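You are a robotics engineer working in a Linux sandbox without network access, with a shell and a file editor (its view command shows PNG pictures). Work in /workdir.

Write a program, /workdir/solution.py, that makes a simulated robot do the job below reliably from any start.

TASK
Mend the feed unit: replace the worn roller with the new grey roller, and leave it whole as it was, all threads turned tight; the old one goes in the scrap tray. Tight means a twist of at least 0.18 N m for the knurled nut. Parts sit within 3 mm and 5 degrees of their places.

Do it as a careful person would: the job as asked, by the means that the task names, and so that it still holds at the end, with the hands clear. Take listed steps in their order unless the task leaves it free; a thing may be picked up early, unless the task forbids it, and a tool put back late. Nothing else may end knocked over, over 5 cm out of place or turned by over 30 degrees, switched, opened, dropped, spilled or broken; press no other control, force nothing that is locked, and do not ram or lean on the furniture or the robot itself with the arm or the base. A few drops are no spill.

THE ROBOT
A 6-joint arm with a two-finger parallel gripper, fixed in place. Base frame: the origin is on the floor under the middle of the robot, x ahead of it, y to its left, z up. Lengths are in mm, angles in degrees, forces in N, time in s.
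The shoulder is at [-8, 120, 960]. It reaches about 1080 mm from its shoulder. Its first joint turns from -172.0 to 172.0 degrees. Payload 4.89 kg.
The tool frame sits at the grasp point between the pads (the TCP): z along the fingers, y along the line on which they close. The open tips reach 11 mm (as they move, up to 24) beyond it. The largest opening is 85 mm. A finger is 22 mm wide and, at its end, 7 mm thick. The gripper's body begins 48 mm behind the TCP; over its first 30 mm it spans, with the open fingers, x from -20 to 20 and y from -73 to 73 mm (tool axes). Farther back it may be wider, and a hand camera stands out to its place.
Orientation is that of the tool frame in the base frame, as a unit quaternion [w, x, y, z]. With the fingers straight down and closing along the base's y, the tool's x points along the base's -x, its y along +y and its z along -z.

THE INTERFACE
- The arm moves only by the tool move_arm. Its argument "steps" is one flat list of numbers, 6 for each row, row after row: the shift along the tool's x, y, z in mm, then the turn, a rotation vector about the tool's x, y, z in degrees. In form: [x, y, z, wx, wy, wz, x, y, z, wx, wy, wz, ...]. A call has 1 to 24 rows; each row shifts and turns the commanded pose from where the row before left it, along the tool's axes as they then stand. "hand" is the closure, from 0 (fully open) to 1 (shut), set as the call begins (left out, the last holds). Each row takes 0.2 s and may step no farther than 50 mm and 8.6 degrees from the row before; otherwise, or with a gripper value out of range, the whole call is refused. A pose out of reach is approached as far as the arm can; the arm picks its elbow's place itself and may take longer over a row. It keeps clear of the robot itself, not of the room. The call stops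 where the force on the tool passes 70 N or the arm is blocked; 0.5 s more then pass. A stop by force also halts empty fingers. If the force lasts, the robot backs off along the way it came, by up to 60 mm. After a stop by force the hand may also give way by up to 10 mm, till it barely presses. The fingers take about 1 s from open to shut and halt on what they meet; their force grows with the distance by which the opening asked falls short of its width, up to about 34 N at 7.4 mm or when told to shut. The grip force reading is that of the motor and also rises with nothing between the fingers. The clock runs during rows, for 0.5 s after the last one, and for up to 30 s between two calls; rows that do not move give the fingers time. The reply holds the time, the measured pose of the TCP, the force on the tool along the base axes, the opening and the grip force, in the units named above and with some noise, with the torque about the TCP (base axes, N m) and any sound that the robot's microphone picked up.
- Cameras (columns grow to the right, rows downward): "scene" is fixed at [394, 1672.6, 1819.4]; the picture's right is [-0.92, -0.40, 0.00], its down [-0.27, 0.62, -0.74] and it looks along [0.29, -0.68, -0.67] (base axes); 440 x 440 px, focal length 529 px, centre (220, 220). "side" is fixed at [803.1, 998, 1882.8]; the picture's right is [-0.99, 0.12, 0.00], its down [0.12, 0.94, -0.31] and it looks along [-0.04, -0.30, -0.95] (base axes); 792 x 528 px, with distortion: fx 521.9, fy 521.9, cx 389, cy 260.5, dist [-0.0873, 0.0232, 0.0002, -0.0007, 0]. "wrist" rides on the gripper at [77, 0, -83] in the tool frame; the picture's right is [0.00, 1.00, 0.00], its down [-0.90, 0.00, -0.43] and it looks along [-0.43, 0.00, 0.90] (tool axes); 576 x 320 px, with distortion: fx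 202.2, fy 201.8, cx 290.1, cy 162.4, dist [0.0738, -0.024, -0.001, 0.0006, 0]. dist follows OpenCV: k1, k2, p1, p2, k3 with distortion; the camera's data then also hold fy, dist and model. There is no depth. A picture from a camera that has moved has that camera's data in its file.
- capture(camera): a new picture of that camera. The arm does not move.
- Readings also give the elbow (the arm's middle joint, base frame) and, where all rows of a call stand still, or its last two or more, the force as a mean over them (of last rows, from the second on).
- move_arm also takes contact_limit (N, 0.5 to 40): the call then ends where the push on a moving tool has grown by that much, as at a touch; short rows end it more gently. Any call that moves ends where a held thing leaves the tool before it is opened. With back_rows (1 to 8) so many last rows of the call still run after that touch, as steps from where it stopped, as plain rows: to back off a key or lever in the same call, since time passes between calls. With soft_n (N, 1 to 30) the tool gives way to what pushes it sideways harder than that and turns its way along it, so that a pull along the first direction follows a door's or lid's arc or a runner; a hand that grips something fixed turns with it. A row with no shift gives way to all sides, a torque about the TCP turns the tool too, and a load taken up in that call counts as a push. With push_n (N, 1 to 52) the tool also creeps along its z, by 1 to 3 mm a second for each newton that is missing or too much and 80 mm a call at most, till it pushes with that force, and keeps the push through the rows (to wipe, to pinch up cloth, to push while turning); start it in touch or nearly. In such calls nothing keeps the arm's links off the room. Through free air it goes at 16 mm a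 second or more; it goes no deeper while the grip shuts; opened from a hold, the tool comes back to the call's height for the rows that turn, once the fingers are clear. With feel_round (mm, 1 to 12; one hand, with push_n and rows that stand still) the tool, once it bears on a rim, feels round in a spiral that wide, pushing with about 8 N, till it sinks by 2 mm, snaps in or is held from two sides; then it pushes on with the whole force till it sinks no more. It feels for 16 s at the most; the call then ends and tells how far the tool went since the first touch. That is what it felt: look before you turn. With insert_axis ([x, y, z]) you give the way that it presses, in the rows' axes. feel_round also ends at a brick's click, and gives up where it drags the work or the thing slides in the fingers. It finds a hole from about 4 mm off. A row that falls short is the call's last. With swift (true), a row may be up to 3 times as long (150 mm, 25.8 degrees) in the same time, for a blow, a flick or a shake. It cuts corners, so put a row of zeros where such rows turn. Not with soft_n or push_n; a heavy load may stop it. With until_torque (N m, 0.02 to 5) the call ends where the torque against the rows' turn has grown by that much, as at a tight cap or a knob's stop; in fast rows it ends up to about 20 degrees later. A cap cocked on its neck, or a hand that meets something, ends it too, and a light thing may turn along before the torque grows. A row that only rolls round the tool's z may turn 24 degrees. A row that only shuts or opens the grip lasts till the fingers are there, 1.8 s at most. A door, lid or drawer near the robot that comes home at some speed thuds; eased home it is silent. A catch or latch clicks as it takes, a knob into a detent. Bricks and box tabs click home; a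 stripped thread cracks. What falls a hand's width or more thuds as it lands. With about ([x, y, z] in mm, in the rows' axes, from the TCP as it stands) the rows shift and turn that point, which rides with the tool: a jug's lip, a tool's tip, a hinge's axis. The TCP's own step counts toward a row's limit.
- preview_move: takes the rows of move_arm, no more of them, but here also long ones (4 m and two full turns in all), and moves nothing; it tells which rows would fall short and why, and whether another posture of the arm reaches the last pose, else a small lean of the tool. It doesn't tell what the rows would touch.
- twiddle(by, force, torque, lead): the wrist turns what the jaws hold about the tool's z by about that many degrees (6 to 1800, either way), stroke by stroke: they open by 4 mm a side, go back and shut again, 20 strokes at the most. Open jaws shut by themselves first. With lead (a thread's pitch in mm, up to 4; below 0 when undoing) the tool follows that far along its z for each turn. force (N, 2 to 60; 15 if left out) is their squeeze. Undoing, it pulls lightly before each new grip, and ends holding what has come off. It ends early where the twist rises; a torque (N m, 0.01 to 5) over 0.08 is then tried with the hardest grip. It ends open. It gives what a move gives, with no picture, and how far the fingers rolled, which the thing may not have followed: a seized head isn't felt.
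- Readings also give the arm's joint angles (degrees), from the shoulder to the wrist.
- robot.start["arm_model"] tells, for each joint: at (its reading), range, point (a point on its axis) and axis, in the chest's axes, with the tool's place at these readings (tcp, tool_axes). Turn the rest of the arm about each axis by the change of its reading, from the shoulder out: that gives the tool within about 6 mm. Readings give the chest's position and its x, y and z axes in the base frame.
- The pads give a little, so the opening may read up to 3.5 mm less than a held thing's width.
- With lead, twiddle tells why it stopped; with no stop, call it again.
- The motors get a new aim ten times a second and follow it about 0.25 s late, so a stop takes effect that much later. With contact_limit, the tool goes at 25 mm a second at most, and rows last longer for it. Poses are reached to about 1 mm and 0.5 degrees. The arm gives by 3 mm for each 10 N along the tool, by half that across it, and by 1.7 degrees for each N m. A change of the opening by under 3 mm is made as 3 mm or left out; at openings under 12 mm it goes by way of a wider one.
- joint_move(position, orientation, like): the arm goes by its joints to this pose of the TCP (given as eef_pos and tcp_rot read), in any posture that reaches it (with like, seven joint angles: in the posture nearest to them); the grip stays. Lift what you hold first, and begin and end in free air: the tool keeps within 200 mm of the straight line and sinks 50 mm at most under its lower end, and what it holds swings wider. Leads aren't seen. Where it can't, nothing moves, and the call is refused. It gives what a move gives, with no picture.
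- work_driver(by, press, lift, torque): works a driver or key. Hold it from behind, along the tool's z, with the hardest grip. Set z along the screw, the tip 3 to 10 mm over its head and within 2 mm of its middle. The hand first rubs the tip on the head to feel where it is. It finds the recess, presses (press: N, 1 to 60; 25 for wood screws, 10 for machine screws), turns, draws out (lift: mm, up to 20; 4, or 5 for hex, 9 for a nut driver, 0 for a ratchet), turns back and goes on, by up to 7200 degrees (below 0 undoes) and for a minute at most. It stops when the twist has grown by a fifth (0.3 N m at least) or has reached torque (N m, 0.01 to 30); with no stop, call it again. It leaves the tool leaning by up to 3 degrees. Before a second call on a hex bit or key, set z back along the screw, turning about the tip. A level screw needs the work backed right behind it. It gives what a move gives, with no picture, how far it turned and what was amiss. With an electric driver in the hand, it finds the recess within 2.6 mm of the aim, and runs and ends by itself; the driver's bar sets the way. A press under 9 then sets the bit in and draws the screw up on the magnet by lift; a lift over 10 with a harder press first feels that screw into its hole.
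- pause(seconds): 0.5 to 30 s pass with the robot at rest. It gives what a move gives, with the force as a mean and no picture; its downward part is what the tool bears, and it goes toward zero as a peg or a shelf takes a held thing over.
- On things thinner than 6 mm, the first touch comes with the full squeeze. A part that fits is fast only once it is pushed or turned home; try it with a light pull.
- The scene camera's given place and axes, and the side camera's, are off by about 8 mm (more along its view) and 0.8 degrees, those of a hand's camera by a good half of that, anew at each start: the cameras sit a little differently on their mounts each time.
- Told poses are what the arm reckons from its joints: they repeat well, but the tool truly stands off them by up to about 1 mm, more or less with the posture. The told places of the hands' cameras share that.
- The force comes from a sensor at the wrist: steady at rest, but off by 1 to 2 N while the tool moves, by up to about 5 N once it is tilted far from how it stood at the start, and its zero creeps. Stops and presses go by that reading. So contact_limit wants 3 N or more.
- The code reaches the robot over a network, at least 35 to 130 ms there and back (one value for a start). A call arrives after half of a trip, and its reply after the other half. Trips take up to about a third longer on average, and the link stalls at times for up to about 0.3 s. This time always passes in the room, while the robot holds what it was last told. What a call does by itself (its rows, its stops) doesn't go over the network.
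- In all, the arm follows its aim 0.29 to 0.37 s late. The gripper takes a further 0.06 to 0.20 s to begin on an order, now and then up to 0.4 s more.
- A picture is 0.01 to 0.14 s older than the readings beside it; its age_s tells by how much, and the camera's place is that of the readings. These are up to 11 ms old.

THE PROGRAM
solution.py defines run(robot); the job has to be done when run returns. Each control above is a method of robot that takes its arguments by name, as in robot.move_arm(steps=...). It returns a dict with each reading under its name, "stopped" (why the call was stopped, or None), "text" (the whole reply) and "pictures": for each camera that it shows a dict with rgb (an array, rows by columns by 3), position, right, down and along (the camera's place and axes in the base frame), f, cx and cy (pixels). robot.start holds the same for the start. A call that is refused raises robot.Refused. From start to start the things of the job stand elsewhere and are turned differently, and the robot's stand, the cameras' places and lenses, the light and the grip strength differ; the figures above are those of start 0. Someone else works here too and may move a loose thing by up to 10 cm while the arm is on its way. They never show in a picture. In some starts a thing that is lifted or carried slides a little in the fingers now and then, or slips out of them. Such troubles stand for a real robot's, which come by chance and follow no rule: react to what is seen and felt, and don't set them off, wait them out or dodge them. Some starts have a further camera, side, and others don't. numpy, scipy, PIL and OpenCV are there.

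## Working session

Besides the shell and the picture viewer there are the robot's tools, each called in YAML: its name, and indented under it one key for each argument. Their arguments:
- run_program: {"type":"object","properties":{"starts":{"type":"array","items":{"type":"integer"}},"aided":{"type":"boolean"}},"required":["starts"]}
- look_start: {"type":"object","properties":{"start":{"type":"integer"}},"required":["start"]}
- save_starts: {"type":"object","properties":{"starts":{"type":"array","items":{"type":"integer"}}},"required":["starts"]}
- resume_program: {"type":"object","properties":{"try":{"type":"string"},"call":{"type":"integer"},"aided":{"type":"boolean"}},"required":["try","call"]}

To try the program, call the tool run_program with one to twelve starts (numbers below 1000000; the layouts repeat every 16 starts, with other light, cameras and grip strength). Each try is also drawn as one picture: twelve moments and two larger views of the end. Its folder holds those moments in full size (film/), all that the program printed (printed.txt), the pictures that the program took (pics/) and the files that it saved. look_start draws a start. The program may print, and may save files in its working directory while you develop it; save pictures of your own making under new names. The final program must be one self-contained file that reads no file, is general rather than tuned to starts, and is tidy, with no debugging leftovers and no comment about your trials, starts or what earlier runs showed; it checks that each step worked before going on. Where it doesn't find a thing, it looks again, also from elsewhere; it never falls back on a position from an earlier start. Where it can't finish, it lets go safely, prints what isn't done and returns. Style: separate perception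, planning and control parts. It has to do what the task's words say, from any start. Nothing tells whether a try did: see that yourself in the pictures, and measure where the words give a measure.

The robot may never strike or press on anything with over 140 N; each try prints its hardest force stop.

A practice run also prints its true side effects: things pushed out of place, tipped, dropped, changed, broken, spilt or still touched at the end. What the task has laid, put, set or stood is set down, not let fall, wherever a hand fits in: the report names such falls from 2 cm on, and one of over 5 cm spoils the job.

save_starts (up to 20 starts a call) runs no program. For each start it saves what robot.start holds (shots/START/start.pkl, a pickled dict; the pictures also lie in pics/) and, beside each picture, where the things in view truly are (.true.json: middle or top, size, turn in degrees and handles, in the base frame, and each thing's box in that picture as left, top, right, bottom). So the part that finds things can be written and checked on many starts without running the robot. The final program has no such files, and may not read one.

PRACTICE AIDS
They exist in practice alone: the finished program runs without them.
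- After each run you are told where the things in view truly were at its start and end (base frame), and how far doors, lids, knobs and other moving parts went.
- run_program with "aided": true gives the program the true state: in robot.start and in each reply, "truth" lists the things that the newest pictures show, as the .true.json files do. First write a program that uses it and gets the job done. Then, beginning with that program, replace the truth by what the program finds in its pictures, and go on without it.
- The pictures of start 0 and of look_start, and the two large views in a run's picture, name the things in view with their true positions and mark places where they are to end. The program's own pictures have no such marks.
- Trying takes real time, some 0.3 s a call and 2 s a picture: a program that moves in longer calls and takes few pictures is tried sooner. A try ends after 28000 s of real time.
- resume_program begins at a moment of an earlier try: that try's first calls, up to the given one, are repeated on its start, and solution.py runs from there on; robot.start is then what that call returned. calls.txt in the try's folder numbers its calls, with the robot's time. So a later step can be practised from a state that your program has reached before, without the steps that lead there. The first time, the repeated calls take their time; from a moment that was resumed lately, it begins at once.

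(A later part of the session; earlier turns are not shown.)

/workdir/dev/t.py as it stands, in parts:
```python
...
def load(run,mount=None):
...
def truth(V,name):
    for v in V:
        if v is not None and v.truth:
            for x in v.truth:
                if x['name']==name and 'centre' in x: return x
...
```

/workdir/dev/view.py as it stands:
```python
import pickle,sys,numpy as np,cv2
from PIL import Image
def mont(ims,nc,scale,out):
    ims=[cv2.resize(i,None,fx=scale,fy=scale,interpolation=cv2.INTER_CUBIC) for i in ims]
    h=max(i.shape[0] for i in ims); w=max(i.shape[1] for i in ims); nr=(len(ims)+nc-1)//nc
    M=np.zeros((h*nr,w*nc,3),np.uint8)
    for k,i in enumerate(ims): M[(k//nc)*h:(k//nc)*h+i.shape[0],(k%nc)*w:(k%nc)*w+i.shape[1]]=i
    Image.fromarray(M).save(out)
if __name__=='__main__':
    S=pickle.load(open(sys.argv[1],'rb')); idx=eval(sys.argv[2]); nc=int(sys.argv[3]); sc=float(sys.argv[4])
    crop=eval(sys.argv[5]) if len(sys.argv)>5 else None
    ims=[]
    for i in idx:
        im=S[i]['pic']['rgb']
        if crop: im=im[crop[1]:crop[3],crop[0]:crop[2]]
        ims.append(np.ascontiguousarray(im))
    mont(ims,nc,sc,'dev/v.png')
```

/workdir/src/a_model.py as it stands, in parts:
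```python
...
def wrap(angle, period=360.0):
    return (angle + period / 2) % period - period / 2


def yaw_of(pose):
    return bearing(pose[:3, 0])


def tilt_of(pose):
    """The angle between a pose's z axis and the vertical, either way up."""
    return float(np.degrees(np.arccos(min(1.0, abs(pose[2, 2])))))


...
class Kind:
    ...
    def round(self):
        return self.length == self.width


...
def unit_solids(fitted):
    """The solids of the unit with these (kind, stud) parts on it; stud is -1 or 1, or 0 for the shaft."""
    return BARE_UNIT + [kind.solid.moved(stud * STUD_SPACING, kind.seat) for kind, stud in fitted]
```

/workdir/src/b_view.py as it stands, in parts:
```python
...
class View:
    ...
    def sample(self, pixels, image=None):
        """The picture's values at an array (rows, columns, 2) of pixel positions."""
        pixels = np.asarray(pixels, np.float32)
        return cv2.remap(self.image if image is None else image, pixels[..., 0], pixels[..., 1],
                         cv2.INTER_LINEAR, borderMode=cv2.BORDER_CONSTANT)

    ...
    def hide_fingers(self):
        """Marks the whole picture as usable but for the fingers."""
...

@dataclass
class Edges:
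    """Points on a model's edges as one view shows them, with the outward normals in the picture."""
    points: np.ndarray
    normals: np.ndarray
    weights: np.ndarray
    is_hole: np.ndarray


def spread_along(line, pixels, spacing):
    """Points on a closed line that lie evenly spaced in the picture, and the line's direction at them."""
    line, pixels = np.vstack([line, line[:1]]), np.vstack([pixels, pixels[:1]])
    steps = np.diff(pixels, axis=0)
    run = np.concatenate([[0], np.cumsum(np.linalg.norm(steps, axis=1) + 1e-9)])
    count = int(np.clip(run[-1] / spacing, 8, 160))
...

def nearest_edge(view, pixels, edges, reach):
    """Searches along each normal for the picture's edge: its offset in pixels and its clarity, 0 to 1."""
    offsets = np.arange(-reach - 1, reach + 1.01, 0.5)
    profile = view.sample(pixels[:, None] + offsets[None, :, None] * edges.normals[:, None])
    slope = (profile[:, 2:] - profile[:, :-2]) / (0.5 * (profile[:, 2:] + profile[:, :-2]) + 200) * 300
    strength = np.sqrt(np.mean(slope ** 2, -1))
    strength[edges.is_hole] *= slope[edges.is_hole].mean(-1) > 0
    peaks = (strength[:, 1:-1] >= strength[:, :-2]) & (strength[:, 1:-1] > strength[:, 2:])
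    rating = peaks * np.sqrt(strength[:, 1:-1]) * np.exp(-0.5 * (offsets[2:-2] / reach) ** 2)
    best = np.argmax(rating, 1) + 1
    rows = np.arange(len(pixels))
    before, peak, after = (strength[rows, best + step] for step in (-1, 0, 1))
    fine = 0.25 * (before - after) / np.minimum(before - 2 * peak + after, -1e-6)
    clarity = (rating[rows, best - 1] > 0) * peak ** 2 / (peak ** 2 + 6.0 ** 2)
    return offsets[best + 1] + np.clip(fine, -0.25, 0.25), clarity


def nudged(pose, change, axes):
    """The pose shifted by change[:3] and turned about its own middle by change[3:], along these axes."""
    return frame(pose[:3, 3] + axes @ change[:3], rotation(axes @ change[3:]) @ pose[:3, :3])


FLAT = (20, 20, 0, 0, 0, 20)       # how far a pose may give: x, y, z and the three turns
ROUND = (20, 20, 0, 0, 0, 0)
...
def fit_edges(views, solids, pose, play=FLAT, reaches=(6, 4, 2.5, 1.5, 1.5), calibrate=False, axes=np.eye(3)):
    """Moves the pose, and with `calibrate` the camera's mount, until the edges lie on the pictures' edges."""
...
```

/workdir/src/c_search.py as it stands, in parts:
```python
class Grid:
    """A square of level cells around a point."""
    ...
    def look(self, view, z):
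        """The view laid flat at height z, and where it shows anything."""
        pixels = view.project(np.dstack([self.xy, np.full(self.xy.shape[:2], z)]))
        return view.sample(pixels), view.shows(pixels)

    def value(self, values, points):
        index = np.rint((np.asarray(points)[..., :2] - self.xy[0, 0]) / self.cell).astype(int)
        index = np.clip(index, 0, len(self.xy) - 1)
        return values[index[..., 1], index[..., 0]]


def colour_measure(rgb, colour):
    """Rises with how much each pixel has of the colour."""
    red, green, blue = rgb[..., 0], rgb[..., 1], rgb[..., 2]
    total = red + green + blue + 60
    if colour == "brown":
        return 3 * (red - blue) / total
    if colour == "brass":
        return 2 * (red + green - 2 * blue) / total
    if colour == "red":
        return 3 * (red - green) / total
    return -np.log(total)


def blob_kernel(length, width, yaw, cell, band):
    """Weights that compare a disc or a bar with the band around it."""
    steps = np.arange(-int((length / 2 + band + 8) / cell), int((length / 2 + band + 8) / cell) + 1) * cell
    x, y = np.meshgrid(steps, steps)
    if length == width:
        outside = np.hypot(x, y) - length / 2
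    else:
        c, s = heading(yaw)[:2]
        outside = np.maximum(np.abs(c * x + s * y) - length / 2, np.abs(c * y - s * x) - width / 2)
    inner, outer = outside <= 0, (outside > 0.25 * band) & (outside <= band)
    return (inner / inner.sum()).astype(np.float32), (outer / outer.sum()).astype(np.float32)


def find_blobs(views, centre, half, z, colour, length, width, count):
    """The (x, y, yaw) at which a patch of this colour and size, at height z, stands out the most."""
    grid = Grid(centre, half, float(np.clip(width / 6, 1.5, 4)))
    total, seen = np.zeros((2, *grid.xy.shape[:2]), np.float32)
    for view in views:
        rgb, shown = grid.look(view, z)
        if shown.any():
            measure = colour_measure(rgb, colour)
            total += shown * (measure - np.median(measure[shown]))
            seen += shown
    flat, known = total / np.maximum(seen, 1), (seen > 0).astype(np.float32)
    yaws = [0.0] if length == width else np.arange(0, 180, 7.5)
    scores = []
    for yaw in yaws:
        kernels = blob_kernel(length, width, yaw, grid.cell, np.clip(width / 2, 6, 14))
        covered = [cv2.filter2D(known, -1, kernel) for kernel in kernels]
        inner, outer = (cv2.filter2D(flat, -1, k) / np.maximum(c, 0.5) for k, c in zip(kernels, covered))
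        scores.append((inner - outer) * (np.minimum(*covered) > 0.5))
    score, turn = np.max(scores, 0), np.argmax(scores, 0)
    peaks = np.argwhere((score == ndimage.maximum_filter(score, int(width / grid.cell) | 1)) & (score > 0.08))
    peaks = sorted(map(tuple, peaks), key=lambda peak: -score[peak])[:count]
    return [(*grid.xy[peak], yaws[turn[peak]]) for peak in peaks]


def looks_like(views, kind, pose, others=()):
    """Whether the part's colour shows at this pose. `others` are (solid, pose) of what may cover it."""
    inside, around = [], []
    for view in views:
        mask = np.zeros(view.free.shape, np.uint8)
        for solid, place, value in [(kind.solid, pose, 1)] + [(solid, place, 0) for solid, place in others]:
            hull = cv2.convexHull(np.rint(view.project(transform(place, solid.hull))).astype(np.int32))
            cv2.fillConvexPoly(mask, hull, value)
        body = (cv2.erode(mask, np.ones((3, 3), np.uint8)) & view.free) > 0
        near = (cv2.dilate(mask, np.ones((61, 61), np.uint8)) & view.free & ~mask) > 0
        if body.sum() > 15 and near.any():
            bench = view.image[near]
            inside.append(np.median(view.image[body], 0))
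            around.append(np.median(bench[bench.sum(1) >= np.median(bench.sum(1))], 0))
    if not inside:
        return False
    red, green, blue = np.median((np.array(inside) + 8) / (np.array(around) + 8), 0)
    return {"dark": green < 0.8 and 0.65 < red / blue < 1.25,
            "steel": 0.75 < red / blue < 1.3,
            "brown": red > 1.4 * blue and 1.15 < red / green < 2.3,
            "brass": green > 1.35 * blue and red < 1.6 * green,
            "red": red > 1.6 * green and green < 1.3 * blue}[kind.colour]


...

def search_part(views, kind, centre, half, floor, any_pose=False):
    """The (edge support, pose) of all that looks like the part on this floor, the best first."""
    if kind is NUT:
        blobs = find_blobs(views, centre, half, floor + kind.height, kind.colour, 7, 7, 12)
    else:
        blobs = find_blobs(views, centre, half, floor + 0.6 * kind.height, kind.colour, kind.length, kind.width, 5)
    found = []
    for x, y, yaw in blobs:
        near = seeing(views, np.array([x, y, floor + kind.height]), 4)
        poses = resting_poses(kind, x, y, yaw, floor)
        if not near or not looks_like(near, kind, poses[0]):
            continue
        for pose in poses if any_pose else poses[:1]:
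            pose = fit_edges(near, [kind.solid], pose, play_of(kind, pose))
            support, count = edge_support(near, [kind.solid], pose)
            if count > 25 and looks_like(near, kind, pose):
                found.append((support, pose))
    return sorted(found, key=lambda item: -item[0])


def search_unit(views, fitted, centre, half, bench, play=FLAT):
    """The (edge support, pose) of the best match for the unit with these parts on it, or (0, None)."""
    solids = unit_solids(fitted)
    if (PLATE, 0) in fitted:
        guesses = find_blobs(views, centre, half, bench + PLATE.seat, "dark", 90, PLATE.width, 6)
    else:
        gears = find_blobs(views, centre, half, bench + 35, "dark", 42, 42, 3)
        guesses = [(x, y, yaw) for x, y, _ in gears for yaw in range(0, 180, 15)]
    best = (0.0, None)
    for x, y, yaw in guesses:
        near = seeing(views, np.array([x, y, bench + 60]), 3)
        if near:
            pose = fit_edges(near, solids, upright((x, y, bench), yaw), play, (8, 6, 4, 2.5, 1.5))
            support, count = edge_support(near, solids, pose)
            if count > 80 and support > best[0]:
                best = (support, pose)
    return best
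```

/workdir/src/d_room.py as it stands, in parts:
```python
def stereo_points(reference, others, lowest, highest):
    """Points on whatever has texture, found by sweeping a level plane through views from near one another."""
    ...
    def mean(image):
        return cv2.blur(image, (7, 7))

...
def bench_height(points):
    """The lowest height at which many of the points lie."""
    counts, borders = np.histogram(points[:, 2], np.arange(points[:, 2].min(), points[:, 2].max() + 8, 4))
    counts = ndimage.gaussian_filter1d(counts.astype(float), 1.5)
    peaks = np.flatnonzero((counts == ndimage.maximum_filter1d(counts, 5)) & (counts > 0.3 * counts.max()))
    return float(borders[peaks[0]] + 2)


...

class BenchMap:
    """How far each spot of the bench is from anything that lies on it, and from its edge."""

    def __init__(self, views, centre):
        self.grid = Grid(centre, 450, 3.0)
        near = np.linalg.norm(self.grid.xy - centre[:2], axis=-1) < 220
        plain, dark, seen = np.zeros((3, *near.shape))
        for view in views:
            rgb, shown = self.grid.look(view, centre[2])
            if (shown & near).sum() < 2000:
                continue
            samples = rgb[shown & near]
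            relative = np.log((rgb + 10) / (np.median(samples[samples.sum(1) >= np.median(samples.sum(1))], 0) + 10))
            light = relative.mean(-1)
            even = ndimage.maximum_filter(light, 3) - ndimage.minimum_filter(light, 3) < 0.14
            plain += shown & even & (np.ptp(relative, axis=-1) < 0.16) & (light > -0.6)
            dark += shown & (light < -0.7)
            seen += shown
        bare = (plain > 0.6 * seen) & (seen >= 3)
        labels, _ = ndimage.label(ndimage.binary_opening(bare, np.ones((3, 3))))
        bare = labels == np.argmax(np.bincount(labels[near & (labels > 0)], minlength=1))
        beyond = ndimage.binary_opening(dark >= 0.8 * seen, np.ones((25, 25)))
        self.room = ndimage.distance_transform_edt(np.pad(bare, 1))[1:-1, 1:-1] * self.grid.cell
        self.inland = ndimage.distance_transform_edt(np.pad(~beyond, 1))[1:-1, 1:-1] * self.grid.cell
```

View /workdir/dev/v.png

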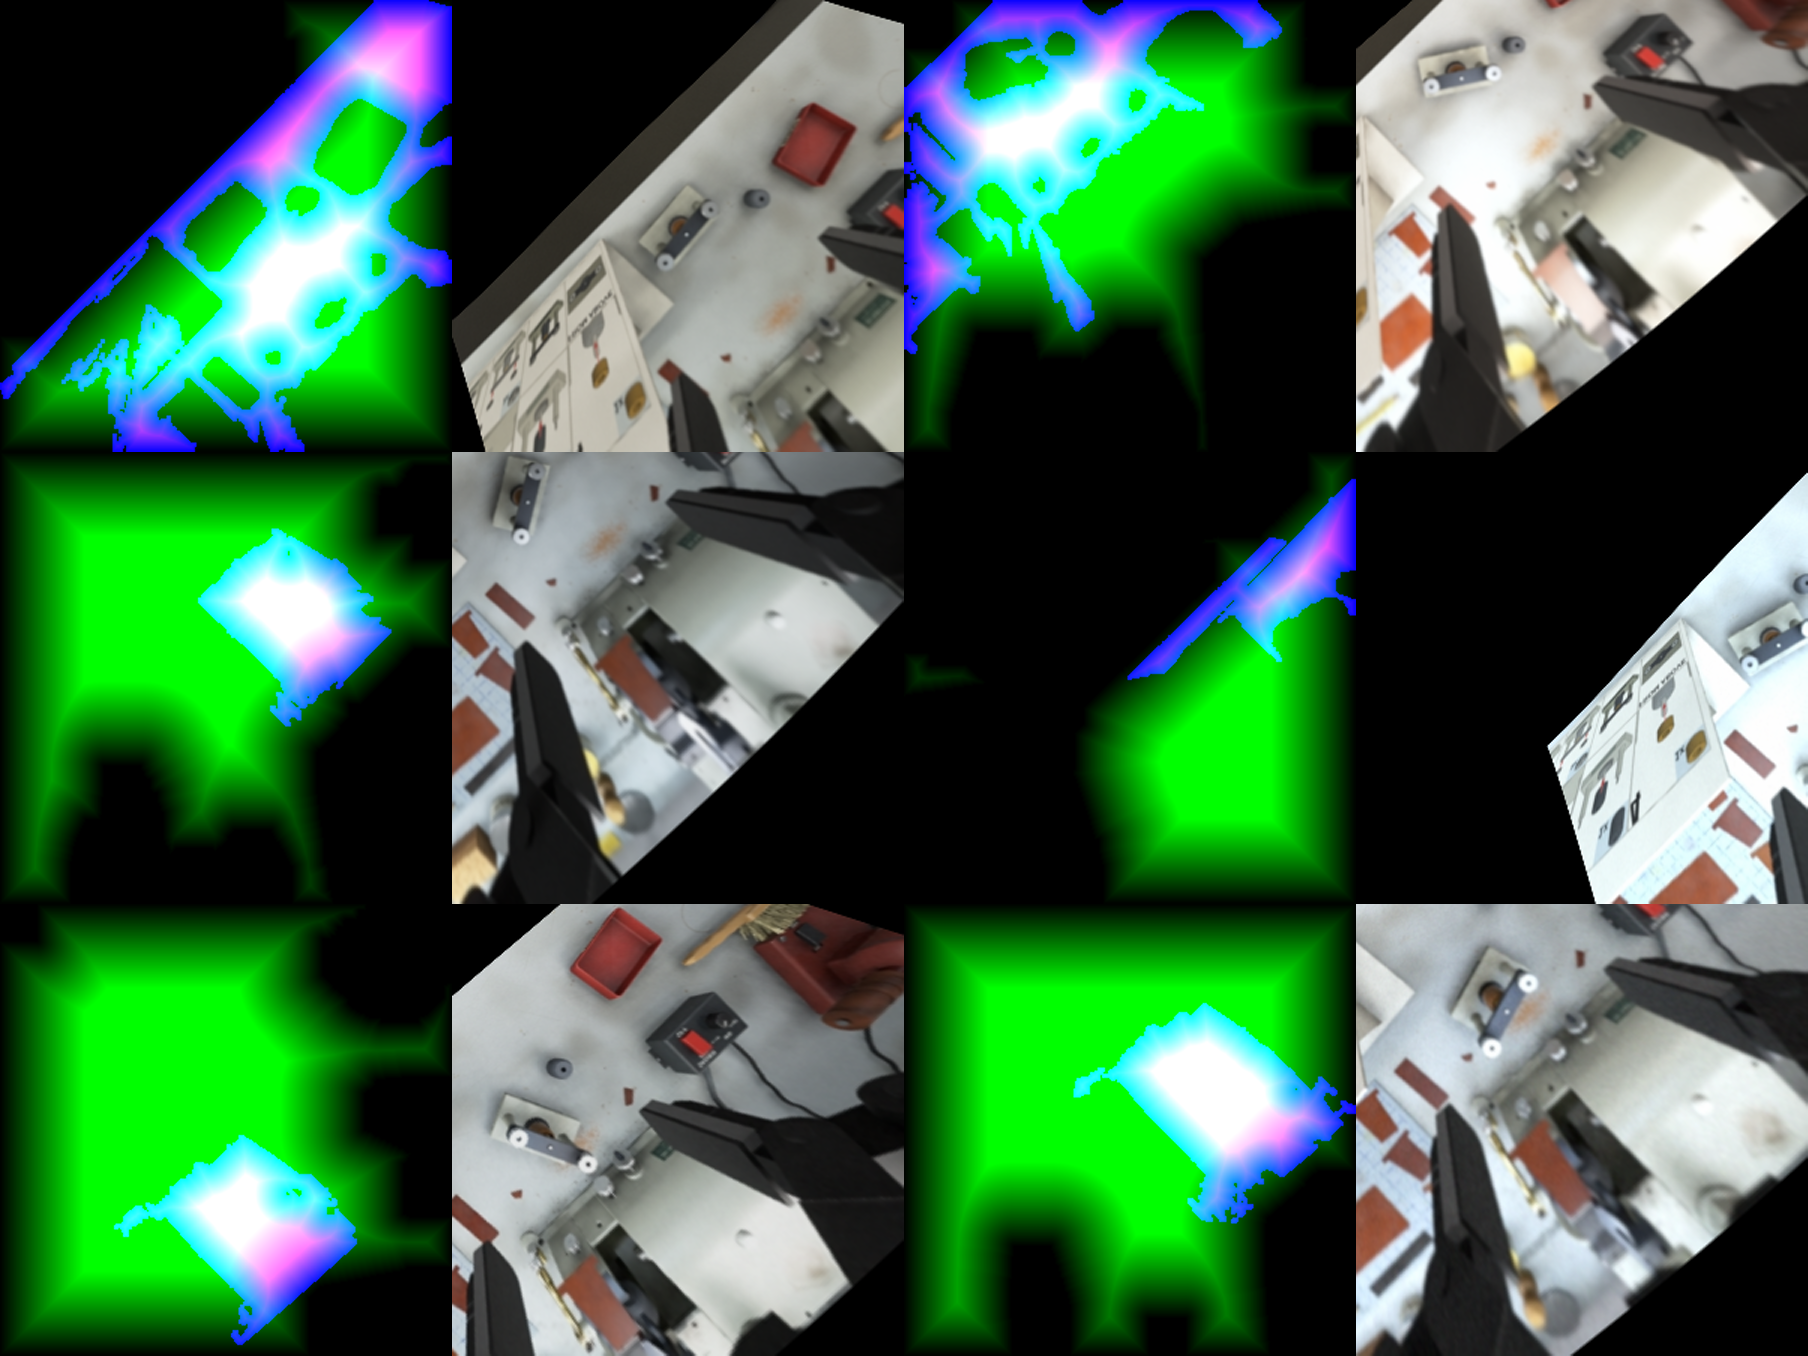

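```bash
cd /workdir; python3 - <<'E'
s=open('src/b_view.py').read()
a=s.index('def nearest_edge'); b=s.index('def nudged')
s=s[:a]+'''def nearest_edge(view, pixels, edges, reach):
    """Searches along each normal for the picture's edge: its offset in pixels and its clarity, 0 to 1."""
    offsets = np.arange(-reach - 1, reach + 1.01, 0.5)
    line = pixels[:, None] + offsets[None, :, None] * edges.normals[:, None]
    aside = 0.7 * (edges.normals[:, ::-1] * [1, -1])[:, None]
    left, right = view.sample(line + aside), view.sample(line - aside)
    profile = (left + right) / 2
    gain = 300 / (profile[:, 1:-1] + 200)
    slope = gain * (profile[:, 2:] - profile[:, :-2])
    across, along = np.mean(slope ** 2, -1), np.mean((gain * (left - right)[:, 1:-1] / 1.4) ** 2, -1)
    strength = np.sqrt(across)
    strength[edges.is_hole] *= slope[edges.is_hole].mean(-1) > 0
    aligned = (across / (across + along + 1e-6)) ** 3
    peaks = (strength[:, 1:-1] >= strength[:, :-2]) & (strength[:, 1:-1] > strength[:, 2:])
    rating = peaks * (aligned * np.sqrt(strength))[:, 1:-1] * np.exp(-0.5 * (offsets[2:-2] / reach) ** 2)
    rows, best = np.arange(len(pixels)), np.argmax(rating, 1) + 1
    before, peak, after = (strength[rows, best + step] for step in (-1, 0, 1))
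    fine = 0.25 * (before - after) / np.minimum(before - 2 * peak + after, -1e-6)
    clarity = (rating[rows, best - 1] > 0) * aligned[rows, best] * peak ** 2 / (peak ** 2 + 5.0 ** 2)
    return offsets[best + 1] + np.clip(fine, -0.25, 0.25), clarity


'''+s[b:]
open('src/b_view.py','w').write(s)

s=open('src/d_room.py').read()
a=s.index('class BenchMap')
s=s[:a]+'''class BenchMap:
    """Where the bench is bare, as the distances of each spot from clutter, from bare bench and from the edge."""

    def __init__(self, views, centre):
        self.z = float(centre[2])
        self.grid = Grid(centre, 480, 3.0)
        plain, dark, seen = np.zeros((3, *self.grid.xy.shape[:2]))
        near = np.linalg.norm(self.grid.xy - centre[:2], axis=-1) < 300
        for view in views:
            rgb, shown = self.grid.look(view, self.z)
            if (shown & near).sum() < 2000:
                continue
            samples = rgb[shown & near]
            usual = np.median(samples[samples.sum(1) >= np.median(samples.sum(1))], 0)
            relative = np.log((rgb + 10) / (usual + 10))
            light = relative.mean(-1)
            even = ndimage.maximum_filter(light, 3) - ndimage.minimum_filter(light, 3) < 0.14
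            plain += shown & even & (np.ptp(relative, axis=-1) < 0.16) & (light > -0.6)
            dark += shown & (light < -0.7)
            seen += shown
        labels, _ = ndimage.label(ndimage.binary_opening((plain > 0.6 * seen) & (seen >= 3), np.ones((3, 3))))
        bare = (labels > 0) & (labels == np.argmax(np.bincount(labels[near & (labels > 0)], minlength=1)))
        beyond = ndimage.binary_opening(dark >= 0.8 * seen, np.ones((25, 25)))
        self.from_clutter, self.from_edge, self.from_bare = (
            self.grid.cell * ndimage.distance_transform_edt(np.pad(mask, 1, constant_values=border))[1:-1, 1:-1]
            for mask, border in ((bare, False), (~beyond, False), (~bare, True)))

    def at(self, distances, points):
        return self.grid.value(distances, points)
'''
open('src/d_room.py','w').write(s)

s=open('src/c_search.py').read()
s=s.replace('''def find_blobs(views, centre, half, z, colour, length, width, count):
    """The (x, y, yaw) at which a patch of this colour and size, at height z, stands out the most."""
    grid = Grid(centre, half, float(np.clip(width / 6, 1.5, 4)))
''','''def find_blobs(views, region, z, colour, length, width, count):
    """The (x, y, yaw) at which a patch of this colour and size, at height z, stands out the most."""
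    grid = Grid(region.centre, region.radius, float(np.clip(width / 6, 1.5, 4)))
''').replace('''    score, turn = np.max(scores, 0), np.argmax(scores, 0)
''','''    score, turn = np.max(scores, 0) * region.holds(grid.xy), np.argmax(scores, 0)
''').replace("kind, centre, half, floor,","kind, region, floor,").replace("views, centre, half, floor +","views, region, floor +").replace("fitted, centre, half, bench,","fitted, region, bench,").replace("views, centre, half, bench +","views, region, bench +").replace("PLATE.width, 6)","PLATE.width, 10)")
s=s.replace('''def colour_measure''','''@dataclass
class Region:
    """Where to search: within a radius of a point and no farther than `slack` from bare bench."""
    centre: np.ndarray
    radius: float
    bench: "BenchMap"
    slack: float

    def holds(self, xy):
        return ((np.linalg.norm(xy - self.centre[:2], axis=-1) <= self.radius)
                & (self.bench.at(self.bench.from_bare, xy) <= self.slack))


def colour_measure''')
open('src/c_search.py','w').write(s)
E
cat > dev/t4.py <<'E'
exec(open('/workdir/dev/t.py').read())
WHOLE=[(WORN_ROLLER,0),(BUSH,0),(PLATE,0),(NUT,-1),(NUT,1)]; FULL=unit_solids(WHOLE)
ims=[]
for run in sorted(glob.glob('/workdir/runs/009*')):
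    V=load(run.split('/')[-1]); u=truth(V,'feed unit'); S=V[1:7]; t0=time.time()
    pts=stereo_points(S[0],S[1:4],650,1090); b=bench_height(pts); c=np.append(S[0].tool[:2,3],b); M=BenchMap(S[:4],c)
    s,P=search_unit(S[:4],WHOLE,Region(c,400,M,70),b,(20,20,20,0,0,20)); print(run[-2:],'bench',round(b),'unit',round(s,2),P[:3,3]-u['centre'],round(wrap(yaw_of(P)-u['yaw'],180),1),round(time.time()-t0,1))
    print('    blobs',[round(np.hypot(x-u['centre'][0],y-u['centre'][1])) for x,y,_ in find_blobs(S[:4],Region(c,400,M,70),b+89,'dark',90,24,10)])
    far=[v for v in V if v and v.tag in('stereo','cal')]
    P=fit_edges(far,FULL,P,(20,20,20,0,0,20),(8,6,4,2.5,1.5),True); print('   cal',P[:3,3]-u['centre'],V[0].mount)
    for v in V: v and v.hide_fingers()
    M=BenchMap(far,P[:3,3])
    for k,n in ((GREY_ROLLER,'grey roller'),(TRAY,'scrap tray'),(NUT,0),(BUSH,0),(WORN_ROLLER,0),(PLATE,0)):
        t0=time.time(); F=search_part(far,k,Region(P[:3,3],430,M,80 if k is TRAY else 35),P[2,3],k is not TRAY); c=truth(V,n)['centre'] if n else P[:3,3]
        print('  ',k.name,[(round(float(s),2),np.round(p[:3,3]-c).astype(int).tolist(),round(tilt_of(p))) for s,p in F[:3]],round(time.time()-t0,1))
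    im=np.dstack([np.clip(M.from_clutter*4,0,255),np.clip(M.from_edge*1.5,0,255),(M.from_clutter>0)*255]).astype(np.uint8); ims+=[im,M.grid.look(S[0],P[2,3])[0].astype(np.uint8)]
mont(ims,4,1.2,'/workdir/dev/v.png')
E
python3 dev/t4.py
```

```text
16 bench 774 unit 0.54 [ -1.27   4.14 -57.57] -0.6 4.9
    blobs [386, 342, 3, 184, 285, 274, 349, 324, 346, 285]
   cal [ -0.4    1.24 -56.68] [-2.43 -0.19  0.04  0.15 -0.02 -0.19]
   grey roller [] 0.1
   scrap tray [(0.47, [-2, -1, -6], 0)] 0.5
   knurled nut [(0.35, [140, 351, 13], 90), (0.33, [137, 344, 7], 0), (0.29, [376, 116, 13], 90)] 3.0
   brass bush [] 0.1
   worn roller [(0.32, [257, -213, 18], 90), (0.32, [257, -213, 18], 90), (0.31, [205, -136, 18], 90)] 1.3
   bridge plate [(0.33, [383, -59, 4], 0), (0.32, [384, -69, 12], 90), (0.29, [-357, 194, 12], 90)] 0.9
17 bench 774 unit 0.5 [  1.9   -4.45 -47.82] -0.2 6.1
    blobs [380, 257, 10, 369, 297, 292, 352, 318, 283, 363]
   cal [  1.84   0.11 -47.92] [ 2.68  2.6   2.02 -0.1  -0.14  0.6 ]
   grey roller [(0.61, [2, -1, 3], 0), (0.25, [2, -2, 1], 90), (0.25, [3, 0, 1], 90)] 0.6
   scrap tray [(0.45, [2, -1, 3], 0)] 0.5
   knurled nut [(0.25, [362, 98, 13], 90), (0.23, [364, 97, 13], 90), (0.23, [-332, 144, 13], 90)] 2.0
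   brass bush [] 0.1
   worn roller [(0.34, [259, -264, 18], 90), (0.34, [259, -264, 18], 90), (0.34, [259, -264, 18], 90)] 1.1
   bridge plate [(0.28, [-387, 202, 12], 90), (0.24, [-168, -20, 12], 90), (0.24, [-205, 18, 12], 90)] 0.9
19 bench 790 unit 0.14 [189.5  221.27 -20.  ] -52.9 3.7
    blobs [402, 243, 285, 261, 228, 389, 302, 212, 230, 242]
   cal [200.13 227.87 -26.85] [-5.11 -0.1  -0.43  0.5   0.35  0.26]
   grey roller [(0.23, [-116, 154, 22], 90), (0.15, [-129, 152, 22], 90), (0.14, [-124, 143, 22], 90)] 0.3
   scrap tray [(0.03, [-23, 46, 24], 0)] 0.5
   knurled nut [(0.26, [123, -204, 13], 90), (0.25, [-198, 245, 13], 90), (0.25, [-195, 248, 13], 90)] 2.0
   brass bush [(0.22, [-28, 356, 6], 0), (0.19, [-38, 347, 11], 90), (0.17, [-38, 347, 11], 90)] 0.4
   worn roller [(0.22, [-19, -424, 18], 90), (0.22, [-19, -424, 18], 90), (0.21, [-165, 164, 18], 90)] 1.0
   bridge plate [(0.28, [128, -375, 12], 90), (0.28, [-230, 278, 4], 0), (0.26, [-239, 277, 12], 90)] 0.6
20 bench 790 unit 0.6 [ -0.56  -4.58 -47.96] 0.4 4.3
    blobs [212, 329, 221, 273, 243, 398, 286, 391, 7, 255]
   cal [  0.23  -1.33 -47.52] [ 2.05  3.23  1.74  0.1  -0.16  0.28]
   grey roller [] 0.1
   scrap tray [(0.54, [0, -2, 3], 0), (0.29, [14, 616, 3], 0)] 0.5
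   knurled nut [(0.31, [330, 28, 13], 90), (0.3, [321, 29, 7], 0), (0.3, [89, 261, 7], 0)] 2.6
   brass bush [(0.2, [18, 394, 11], 90), (0.14, [19, 395, 11], 90), (0.12, [11, 393, 11], 90)] 0.2
   worn roller [(0.38, [239, -267, 18], 90), (0.38, [239, -267, 18], 90), (0.38, [239, -267, 18], 90)] 1.3
   bridge plate [(0.28, [-418, 126, 12], 90), (0.27, [-39, -254, 12], 90), (0.27, [-58, -235, 12], 90)] 0.8
21 bench 778 unit 0.19 [210.07 -20.31 -40.39] 6.5 3.9
    blobs [266, 208, 467, 437, 413, 451, 215, 269, 165, 330]
   cal [219.98 -23.88 -42.75] [-3.02 -3.44 -1.81 -0.13 -0.32  0.25]
   grey roller [(0.24, [-4, -3, 8], 0), (0.22, [1, 0, 6], 90), (0.21, [0, -1, 6], 90)] 0.3
   scrap tray [(0.37, [-2, 0, 8], 0), (0.14, [316, 17, 8], 0)] 0.5
   knurled nut [(0.39, [-175, -91, 7], 0), (0.32, [-72, 68, 13], 90), (0.32, [-71, 67, 13], 90)] 2.1
   brass bush [(0.34, [88, -314, 11], 90), (0.34, [89, -315, 11], 90), (0.31, [89, -315, 11], 90)] 0.5
   worn roller [(0.29, [-80, -345, 18], 90), (0.28, [-79, -346, 18], 90), (0.28, [-79, -346, 18], 90)] 1.1
   bridge plate [(0.33, [28, -178, 12], 90), (0.26, [30, -170, 4], 0)] 0.6
22 bench 774 unit 0.16 [  40.47 -466.88  -48.11] 16.0 3.8
    blobs [469, 428, 211, 335, 336, 336, 169, 272, 304, 341]
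   cal [  45.15 -467.12  -51.57] [ 0.52  2.75  1.07 -0.14  0.07  0.1 ]
   grey roller [(0.26, [-3, 3, -1], 0), (0.24, [-4, -1, -3], 90), (0.24, [-3, -1, -3], 90)] 0.6
   scrap tray [(0.43, [1, 5, -1], 0)] 0.5
   knurled nut [(0.22, [-101, 100, 13], 90), (0.22, [-102, 100, 13], 90), (0.21, [-80, 78, 13], 90)] 1.6
   brass bush [(0.3, [239, 157, 11], 90), (0.29, [237, 159, 11], 90), (0.28, [242, 153, 11], 90)] 0.8
   worn roller [(0.36, [121, 68, 18], 90), (0.36, [121, 68, 18], 90), (0.36, [121, 68, 18], 90)] 1.3
   bridge plate [(0.21, [-200, 201, 12], 90), (0.2, [-301, 301, 12], 90), (0.19, [-252, 253, 12], 90)] 0.7
```

```bash
cd /workdir; python3 - <<'E'
s=open('src/c_search.py').read()
a=s.index('def blob_kernel'); b=s.index('def looks_like')
s=s[:a]+'''def best_cells(score, spacing, count):
    peaks = np.argwhere((score == ndimage.maximum_filter(score, spacing | 1)) & (score > 0))
    return sorted(map(tuple, peaks), key=lambda peak: -score[peak])[:count]


def find_blobs(views, region, z, colour, size, count):
    """The (x, y, 0) at which a disc of this colour and size, at height z, stands out from plain surroundings."""
    grid = Grid(region.centre, region.radius + size, float(np.clip(size / 8, 1.5, 4)))
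    total, seen = np.zeros((2, *grid.xy.shape[:2]), np.float32)
    for view in views:
        rgb, shown = grid.look(view, z)
        if shown.any():
            measure = colour_measure(rgb, colour)
            total += shown * (measure - np.median(measure[shown]))
            seen += shown
    flat, known = total / np.maximum(seen, 1), (seen > 0).astype(np.float32)
    steps = np.arange(-int(1.5 * size / grid.cell), int(1.5 * size / grid.cell) + 1) * grid.cell / size
    radius = np.hypot(*np.meshgrid(steps, steps))
    disc, band = (mask / np.float32(mask.sum()) for mask in (radius <= 0.45, (radius > 0.8) & (radius <= 1.3)))
    covered = [cv2.filter2D(known, -1, kernel) for kernel in (disc, band)]
    inner = cv2.filter2D(flat, -1, disc) / np.maximum(covered[0], 0.3)
    outer, square = (cv2.filter2D(flat ** power, -1, band) / np.maximum(covered[1], 0.3) for power in (1, 2))
    score = (inner - outer - 0.05) / (np.sqrt(np.maximum(square - outer ** 2, 0)) + 0.12)
    score *= (np.minimum(*covered) > 0.4) & region.holds(grid.xy)
    return [(*grid.xy[cell], 0.0) for cell in best_cells(score, int(size / grid.cell), count)]


def find_outlines(views, region, z, solids, count):
    """The (x, y, yaw) at which the rims of the solids' top faces, with their frame at height z, match best."""
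    grid = Grid(region.centre, region.radius + 90, 3.0)
    levels = {}
    for solid in solids:
        for line, side in solid.rims + solid.holes:
            if side > 0 and solid.weight > 0.9:
                points, tangents = spread_along(line, line[:, :2], 4.0)
                marks = np.column_stack([points[:, 0] + 1j * points[:, 1], tangents[:, 1] - 1j * tangents[:, 0]])
                levels[line[0, 2]] = np.vstack([levels.get(line[0, 2], marks[:0]), marks])
    yaws = np.arange(0, 180, 4.0)
    margin = 30
    size = len(grid.xy) - 2 * margin
    scores = np.zeros((len(yaws), size, size), np.float32)
    for level, marks in levels.items():
        total, seen = np.zeros(grid.xy.shape[:2], complex), np.zeros(grid.xy.shape[:2])
        for view in views:
            rgb, shown = grid.look(view, z + level)
            slope = cv2.Sobel(rgb, cv2.CV_32F, 1, 0) + 1j * cv2.Sobel(rgb, cv2.CV_32F, 0, 1)
            shown = ndimage.binary_erosion(shown)
            total += shown * np.sum(slope ** 2, -1) / (np.sum(np.abs(slope) ** 2, -1) + 3 * 50.0 ** 2)
            seen += shown
        doubled = (total / np.maximum(seen, 1)).astype(np.complex64)
        for score, yaw in zip(scores, yaws):
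            for place, normal in marks * np.exp(1j * np.radians(yaw)):
                row, column = (margin + int(round(value / grid.cell)) for value in (place.imag, place.real))
                score += (doubled[row:row + size, column:column + size] * np.complex64(np.conj(normal ** 2))).real
    xy = grid.xy[margin:-margin, margin:-margin]
    cells = best_cells(scores.max(0) * region.holds(xy), 7, count)
    return [(*xy[cell], yaws[np.argmax(scores[:, cell[0], cell[1]])]) for cell in cells]


'''+s[b:]
a=s.index('    if kind is NUT:\n        blobs'); b=s.index('    found = []\n    for x, y, yaw in blobs')
s=s[:a]+'''    if kind is NUT:
        blobs = find_blobs(views, region, floor + kind.height, kind.colour, 7, 8)
    elif kind.round:
        blobs = find_blobs(views, region, floor + 0.6 * kind.height, kind.colour, kind.width, 5)
    else:
        blobs = find_outlines(views, region, floor + kind.height / 2, [kind.solid], 8)
'''+s[b:]
a=s.index('    if (PLATE, 0) in fitted:'); b=s.index('    best = (0.0, None)')
s=s[:a]+s[b:].replace("in guesses:","in find_outlines(views, region, bench, solids, 5):")
open('src/c_search.py','w').write(s)
s=open('dev/t4.py').read()
s=s.replace("find_blobs(S[:4],Region(c,400,M,70),b+89,'dark',90,24,10)","find_outlines(S[:4],Region(c,400,M,70),b,FULL,5)")
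open('dev/t4.py','w').write(s)
E
python3 dev/t4.py
```

```text
16 bench 774 unit 0.54 [ -1.27   4.14 -57.54] -0.6 5.2
    blobs [5, 28, 200, 220, 17]
   cal [ -0.4    1.24 -56.67] [-2.43 -0.2   0.04  0.15 -0.02 -0.19]
   grey roller [(0.68, [1, 0, -6], 0), (0.29, [2, -1, -8], 90), (0.26, [-1, 0, -8], 90)] 0.8
   scrap tray [(0.47, [-2, -1, -6], 0)] 0.5
   knurled nut [(0.35, [140, 351, 13], 90), (0.33, [143, 349, 13], 90), (0.33, [137, 344, 7], 0)] 2.0
   brass bush [] 0.1
   worn roller [(0.22, [-18, 425, 18], 90), (0.22, [-66, 369, 18], 90), (0.22, [-66, 369, 18], 90)] 1.0
   bridge plate [(0.33, [384, -59, 4], 0), (0.33, [384, -69, 12], 90)] 0.5
17 bench 774 unit 0.5 [  1.88  -4.46 -47.73] -0.2 5.1
    blobs [6, 13, 30, 18, 278]
   cal [  1.84   0.1  -47.88] [ 2.71  2.61  2.01 -0.1  -0.15  0.6 ]
   grey roller [(0.61, [2, -1, 3], 0), (0.25, [2, -2, 1], 90), (0.25, [3, 0, 1], 90)] 0.8
   scrap tray [(0.45, [2, -1, 3], 0)] 0.5
   knurled nut [(0.33, [136, 341, 13], 90), (0.28, [134, 338, 13], 90), (0.26, [127, 331, 7], 0)] 1.6
   brass bush [] 0.1
   worn roller [(0.27, [-30, 412, 18], 90), (0.26, [-30, 413, 18], 90), (0.25, [-25, 273, 18], 90)] 1.0
   bridge plate [(0.32, [372, -81, 12], 90), (0.32, [-8, -46, 12], 90), (0.3, [372, -71, 4], 0)] 0.9
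19 bench 790 unit 0.51 [ -1.01  -1.37 -48.19] 0.5 5.1
    blobs [3, 23, 26, 19, 295]
   cal [ -0.96   0.97 -47.07] [-2.05  2.72  1.47  0.21  0.48  0.29]
   grey roller [(0.67, [-1, -1, 4], 0), (0.25, [0, 0, 2], 90), (0.24, [0, 2, 2], 90)] 0.3
   scrap tray [(0.45, [-3, -3, 4], 0), (0.29, [-16, -17, 4], 0)] 0.6
   knurled nut [(0.3, [108, 262, 7], 0), (0.28, [112, 267, 13], 90), (0.28, [342, 36, 13], 90)] 1.9
   brass bush [] 0.1
   worn roller [(0.31, [-41, 205, 18], 90), (0.3, [-41, 205, 18], 90), (0.3, [-41, 205, 18], 90)] 1.3
   bridge plate [(0.31, [353, -149, 12], 90), (0.25, [359, -145, 4], 0)] 0.5
20 bench 790 unit 0.6 [ -0.56  -4.58 -47.96] 0.4 5.1
    blobs [5, 21, 27, 200, 50]
   cal [  0.23  -1.33 -47.51] [ 2.02  3.22  1.73  0.1  -0.15  0.29]
   grey roller [(0.71, [1, -2, 3], 0), (0.3, [2, -3, 1], 90), (0.3, [2, -3, 1], 90)] 0.9
   scrap tray [(0.54, [0, -2, 3], 0)] 0.5
   knurled nut [(0.31, [322, 29, 7], 0), (0.31, [89, 261, 7], 0), (0.28, [329, 29, 13], 90)] 2.2
   brass bush [(0.19, [18, 394, 11], 90), (0.18, [18, 394, 11], 90), (0.16, [19, 395, 11], 90)] 0.3
   worn roller [(0.21, [16, 412, 18], 90), (0.21, [16, 412, 18], 90), (0.21, [13, 403, 18], 90)] 0.8
   bridge plate [(0.35, [334, -152, 12], 90), (0.35, [-18, -43, 12], 90), (0.3, [135, 210, 12], 90)] 0.9
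21 bench 778 unit 0.61 [ -2.87   4.3  -56.88] 0.2 5.4
    blobs [5, 27, 428, 48, 354]
   cal [  0.93  -0.65 -54.68] [-4.72 -0.32 -0.01 -0.1  -0.22  0.5 ]
   grey roller [(0.79, [1, -1, -4], 0), (0.32, [2, -3, -6], 90), (0.31, [2, -3, -6], 90)] 0.6
   scrap tray [(0.6, [3, -3, -4], 0)] 0.5
   knurled nut [(0.37, [245, -22, 7], 0), (0.36, [250, -18, 13], 90), (0.31, [250, -21, 13], 90)] 1.8
   brass bush [(0.35, [285, -309, 11], 90), (0.32, [291, -318, 11], 90), (0.3, [284, -309, 11], 90)] 0.4
   worn roller [(0.23, [-184, 242, 18], 90), (0.23, [-184, 242, 18], 90), (0.21, [-114, 315, 18], 90)] 1.0
   bridge plate [(0.39, [258, -202, 12], 90), (0.33, [61, 158, 12], 90), (0.31, [265, -198, 4], 0)] 0.8
22 bench 774 unit 0.54 [  1.23   2.14 -54.24] -0.0 5.6
    blobs [6, 381, 30, 299, 384]
   cal [  0.86   0.73 -54.14] [-2.   -1.55 -0.44 -0.07  0.17  0.05]
   grey roller [(0.67, [1, -1, -3], 0), (0.3, [1, 1, -5], 90), (0.28, [1, -2, -5], 90)] 0.7
   scrap tray [(0.48, [2, 0, -3], 0)] 0.6
   knurled nut [(0.3, [241, -23, 7], 0), (0.29, [7, 208, 7], 0), (0.29, [241, -18, 13], 90)] 2.1
   brass bush [(0.2, [-64, 341, 11], 90), (0.19, [-65, 341, 11], 90), (0.17, [286, -315, 11], 90)] 0.6
   worn roller [(0.22, [-71, 351, 18], 90), (0.21, [-71, 351, 18], 90), (0.2, [-128, 307, 18], 90)] 1.2
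   bridge plate [(0.37, [252, -205, 12], 90), (0.34, [-41, -21, 12], 90), (0.29, [258, -201, 4], 0)] 0.7
```

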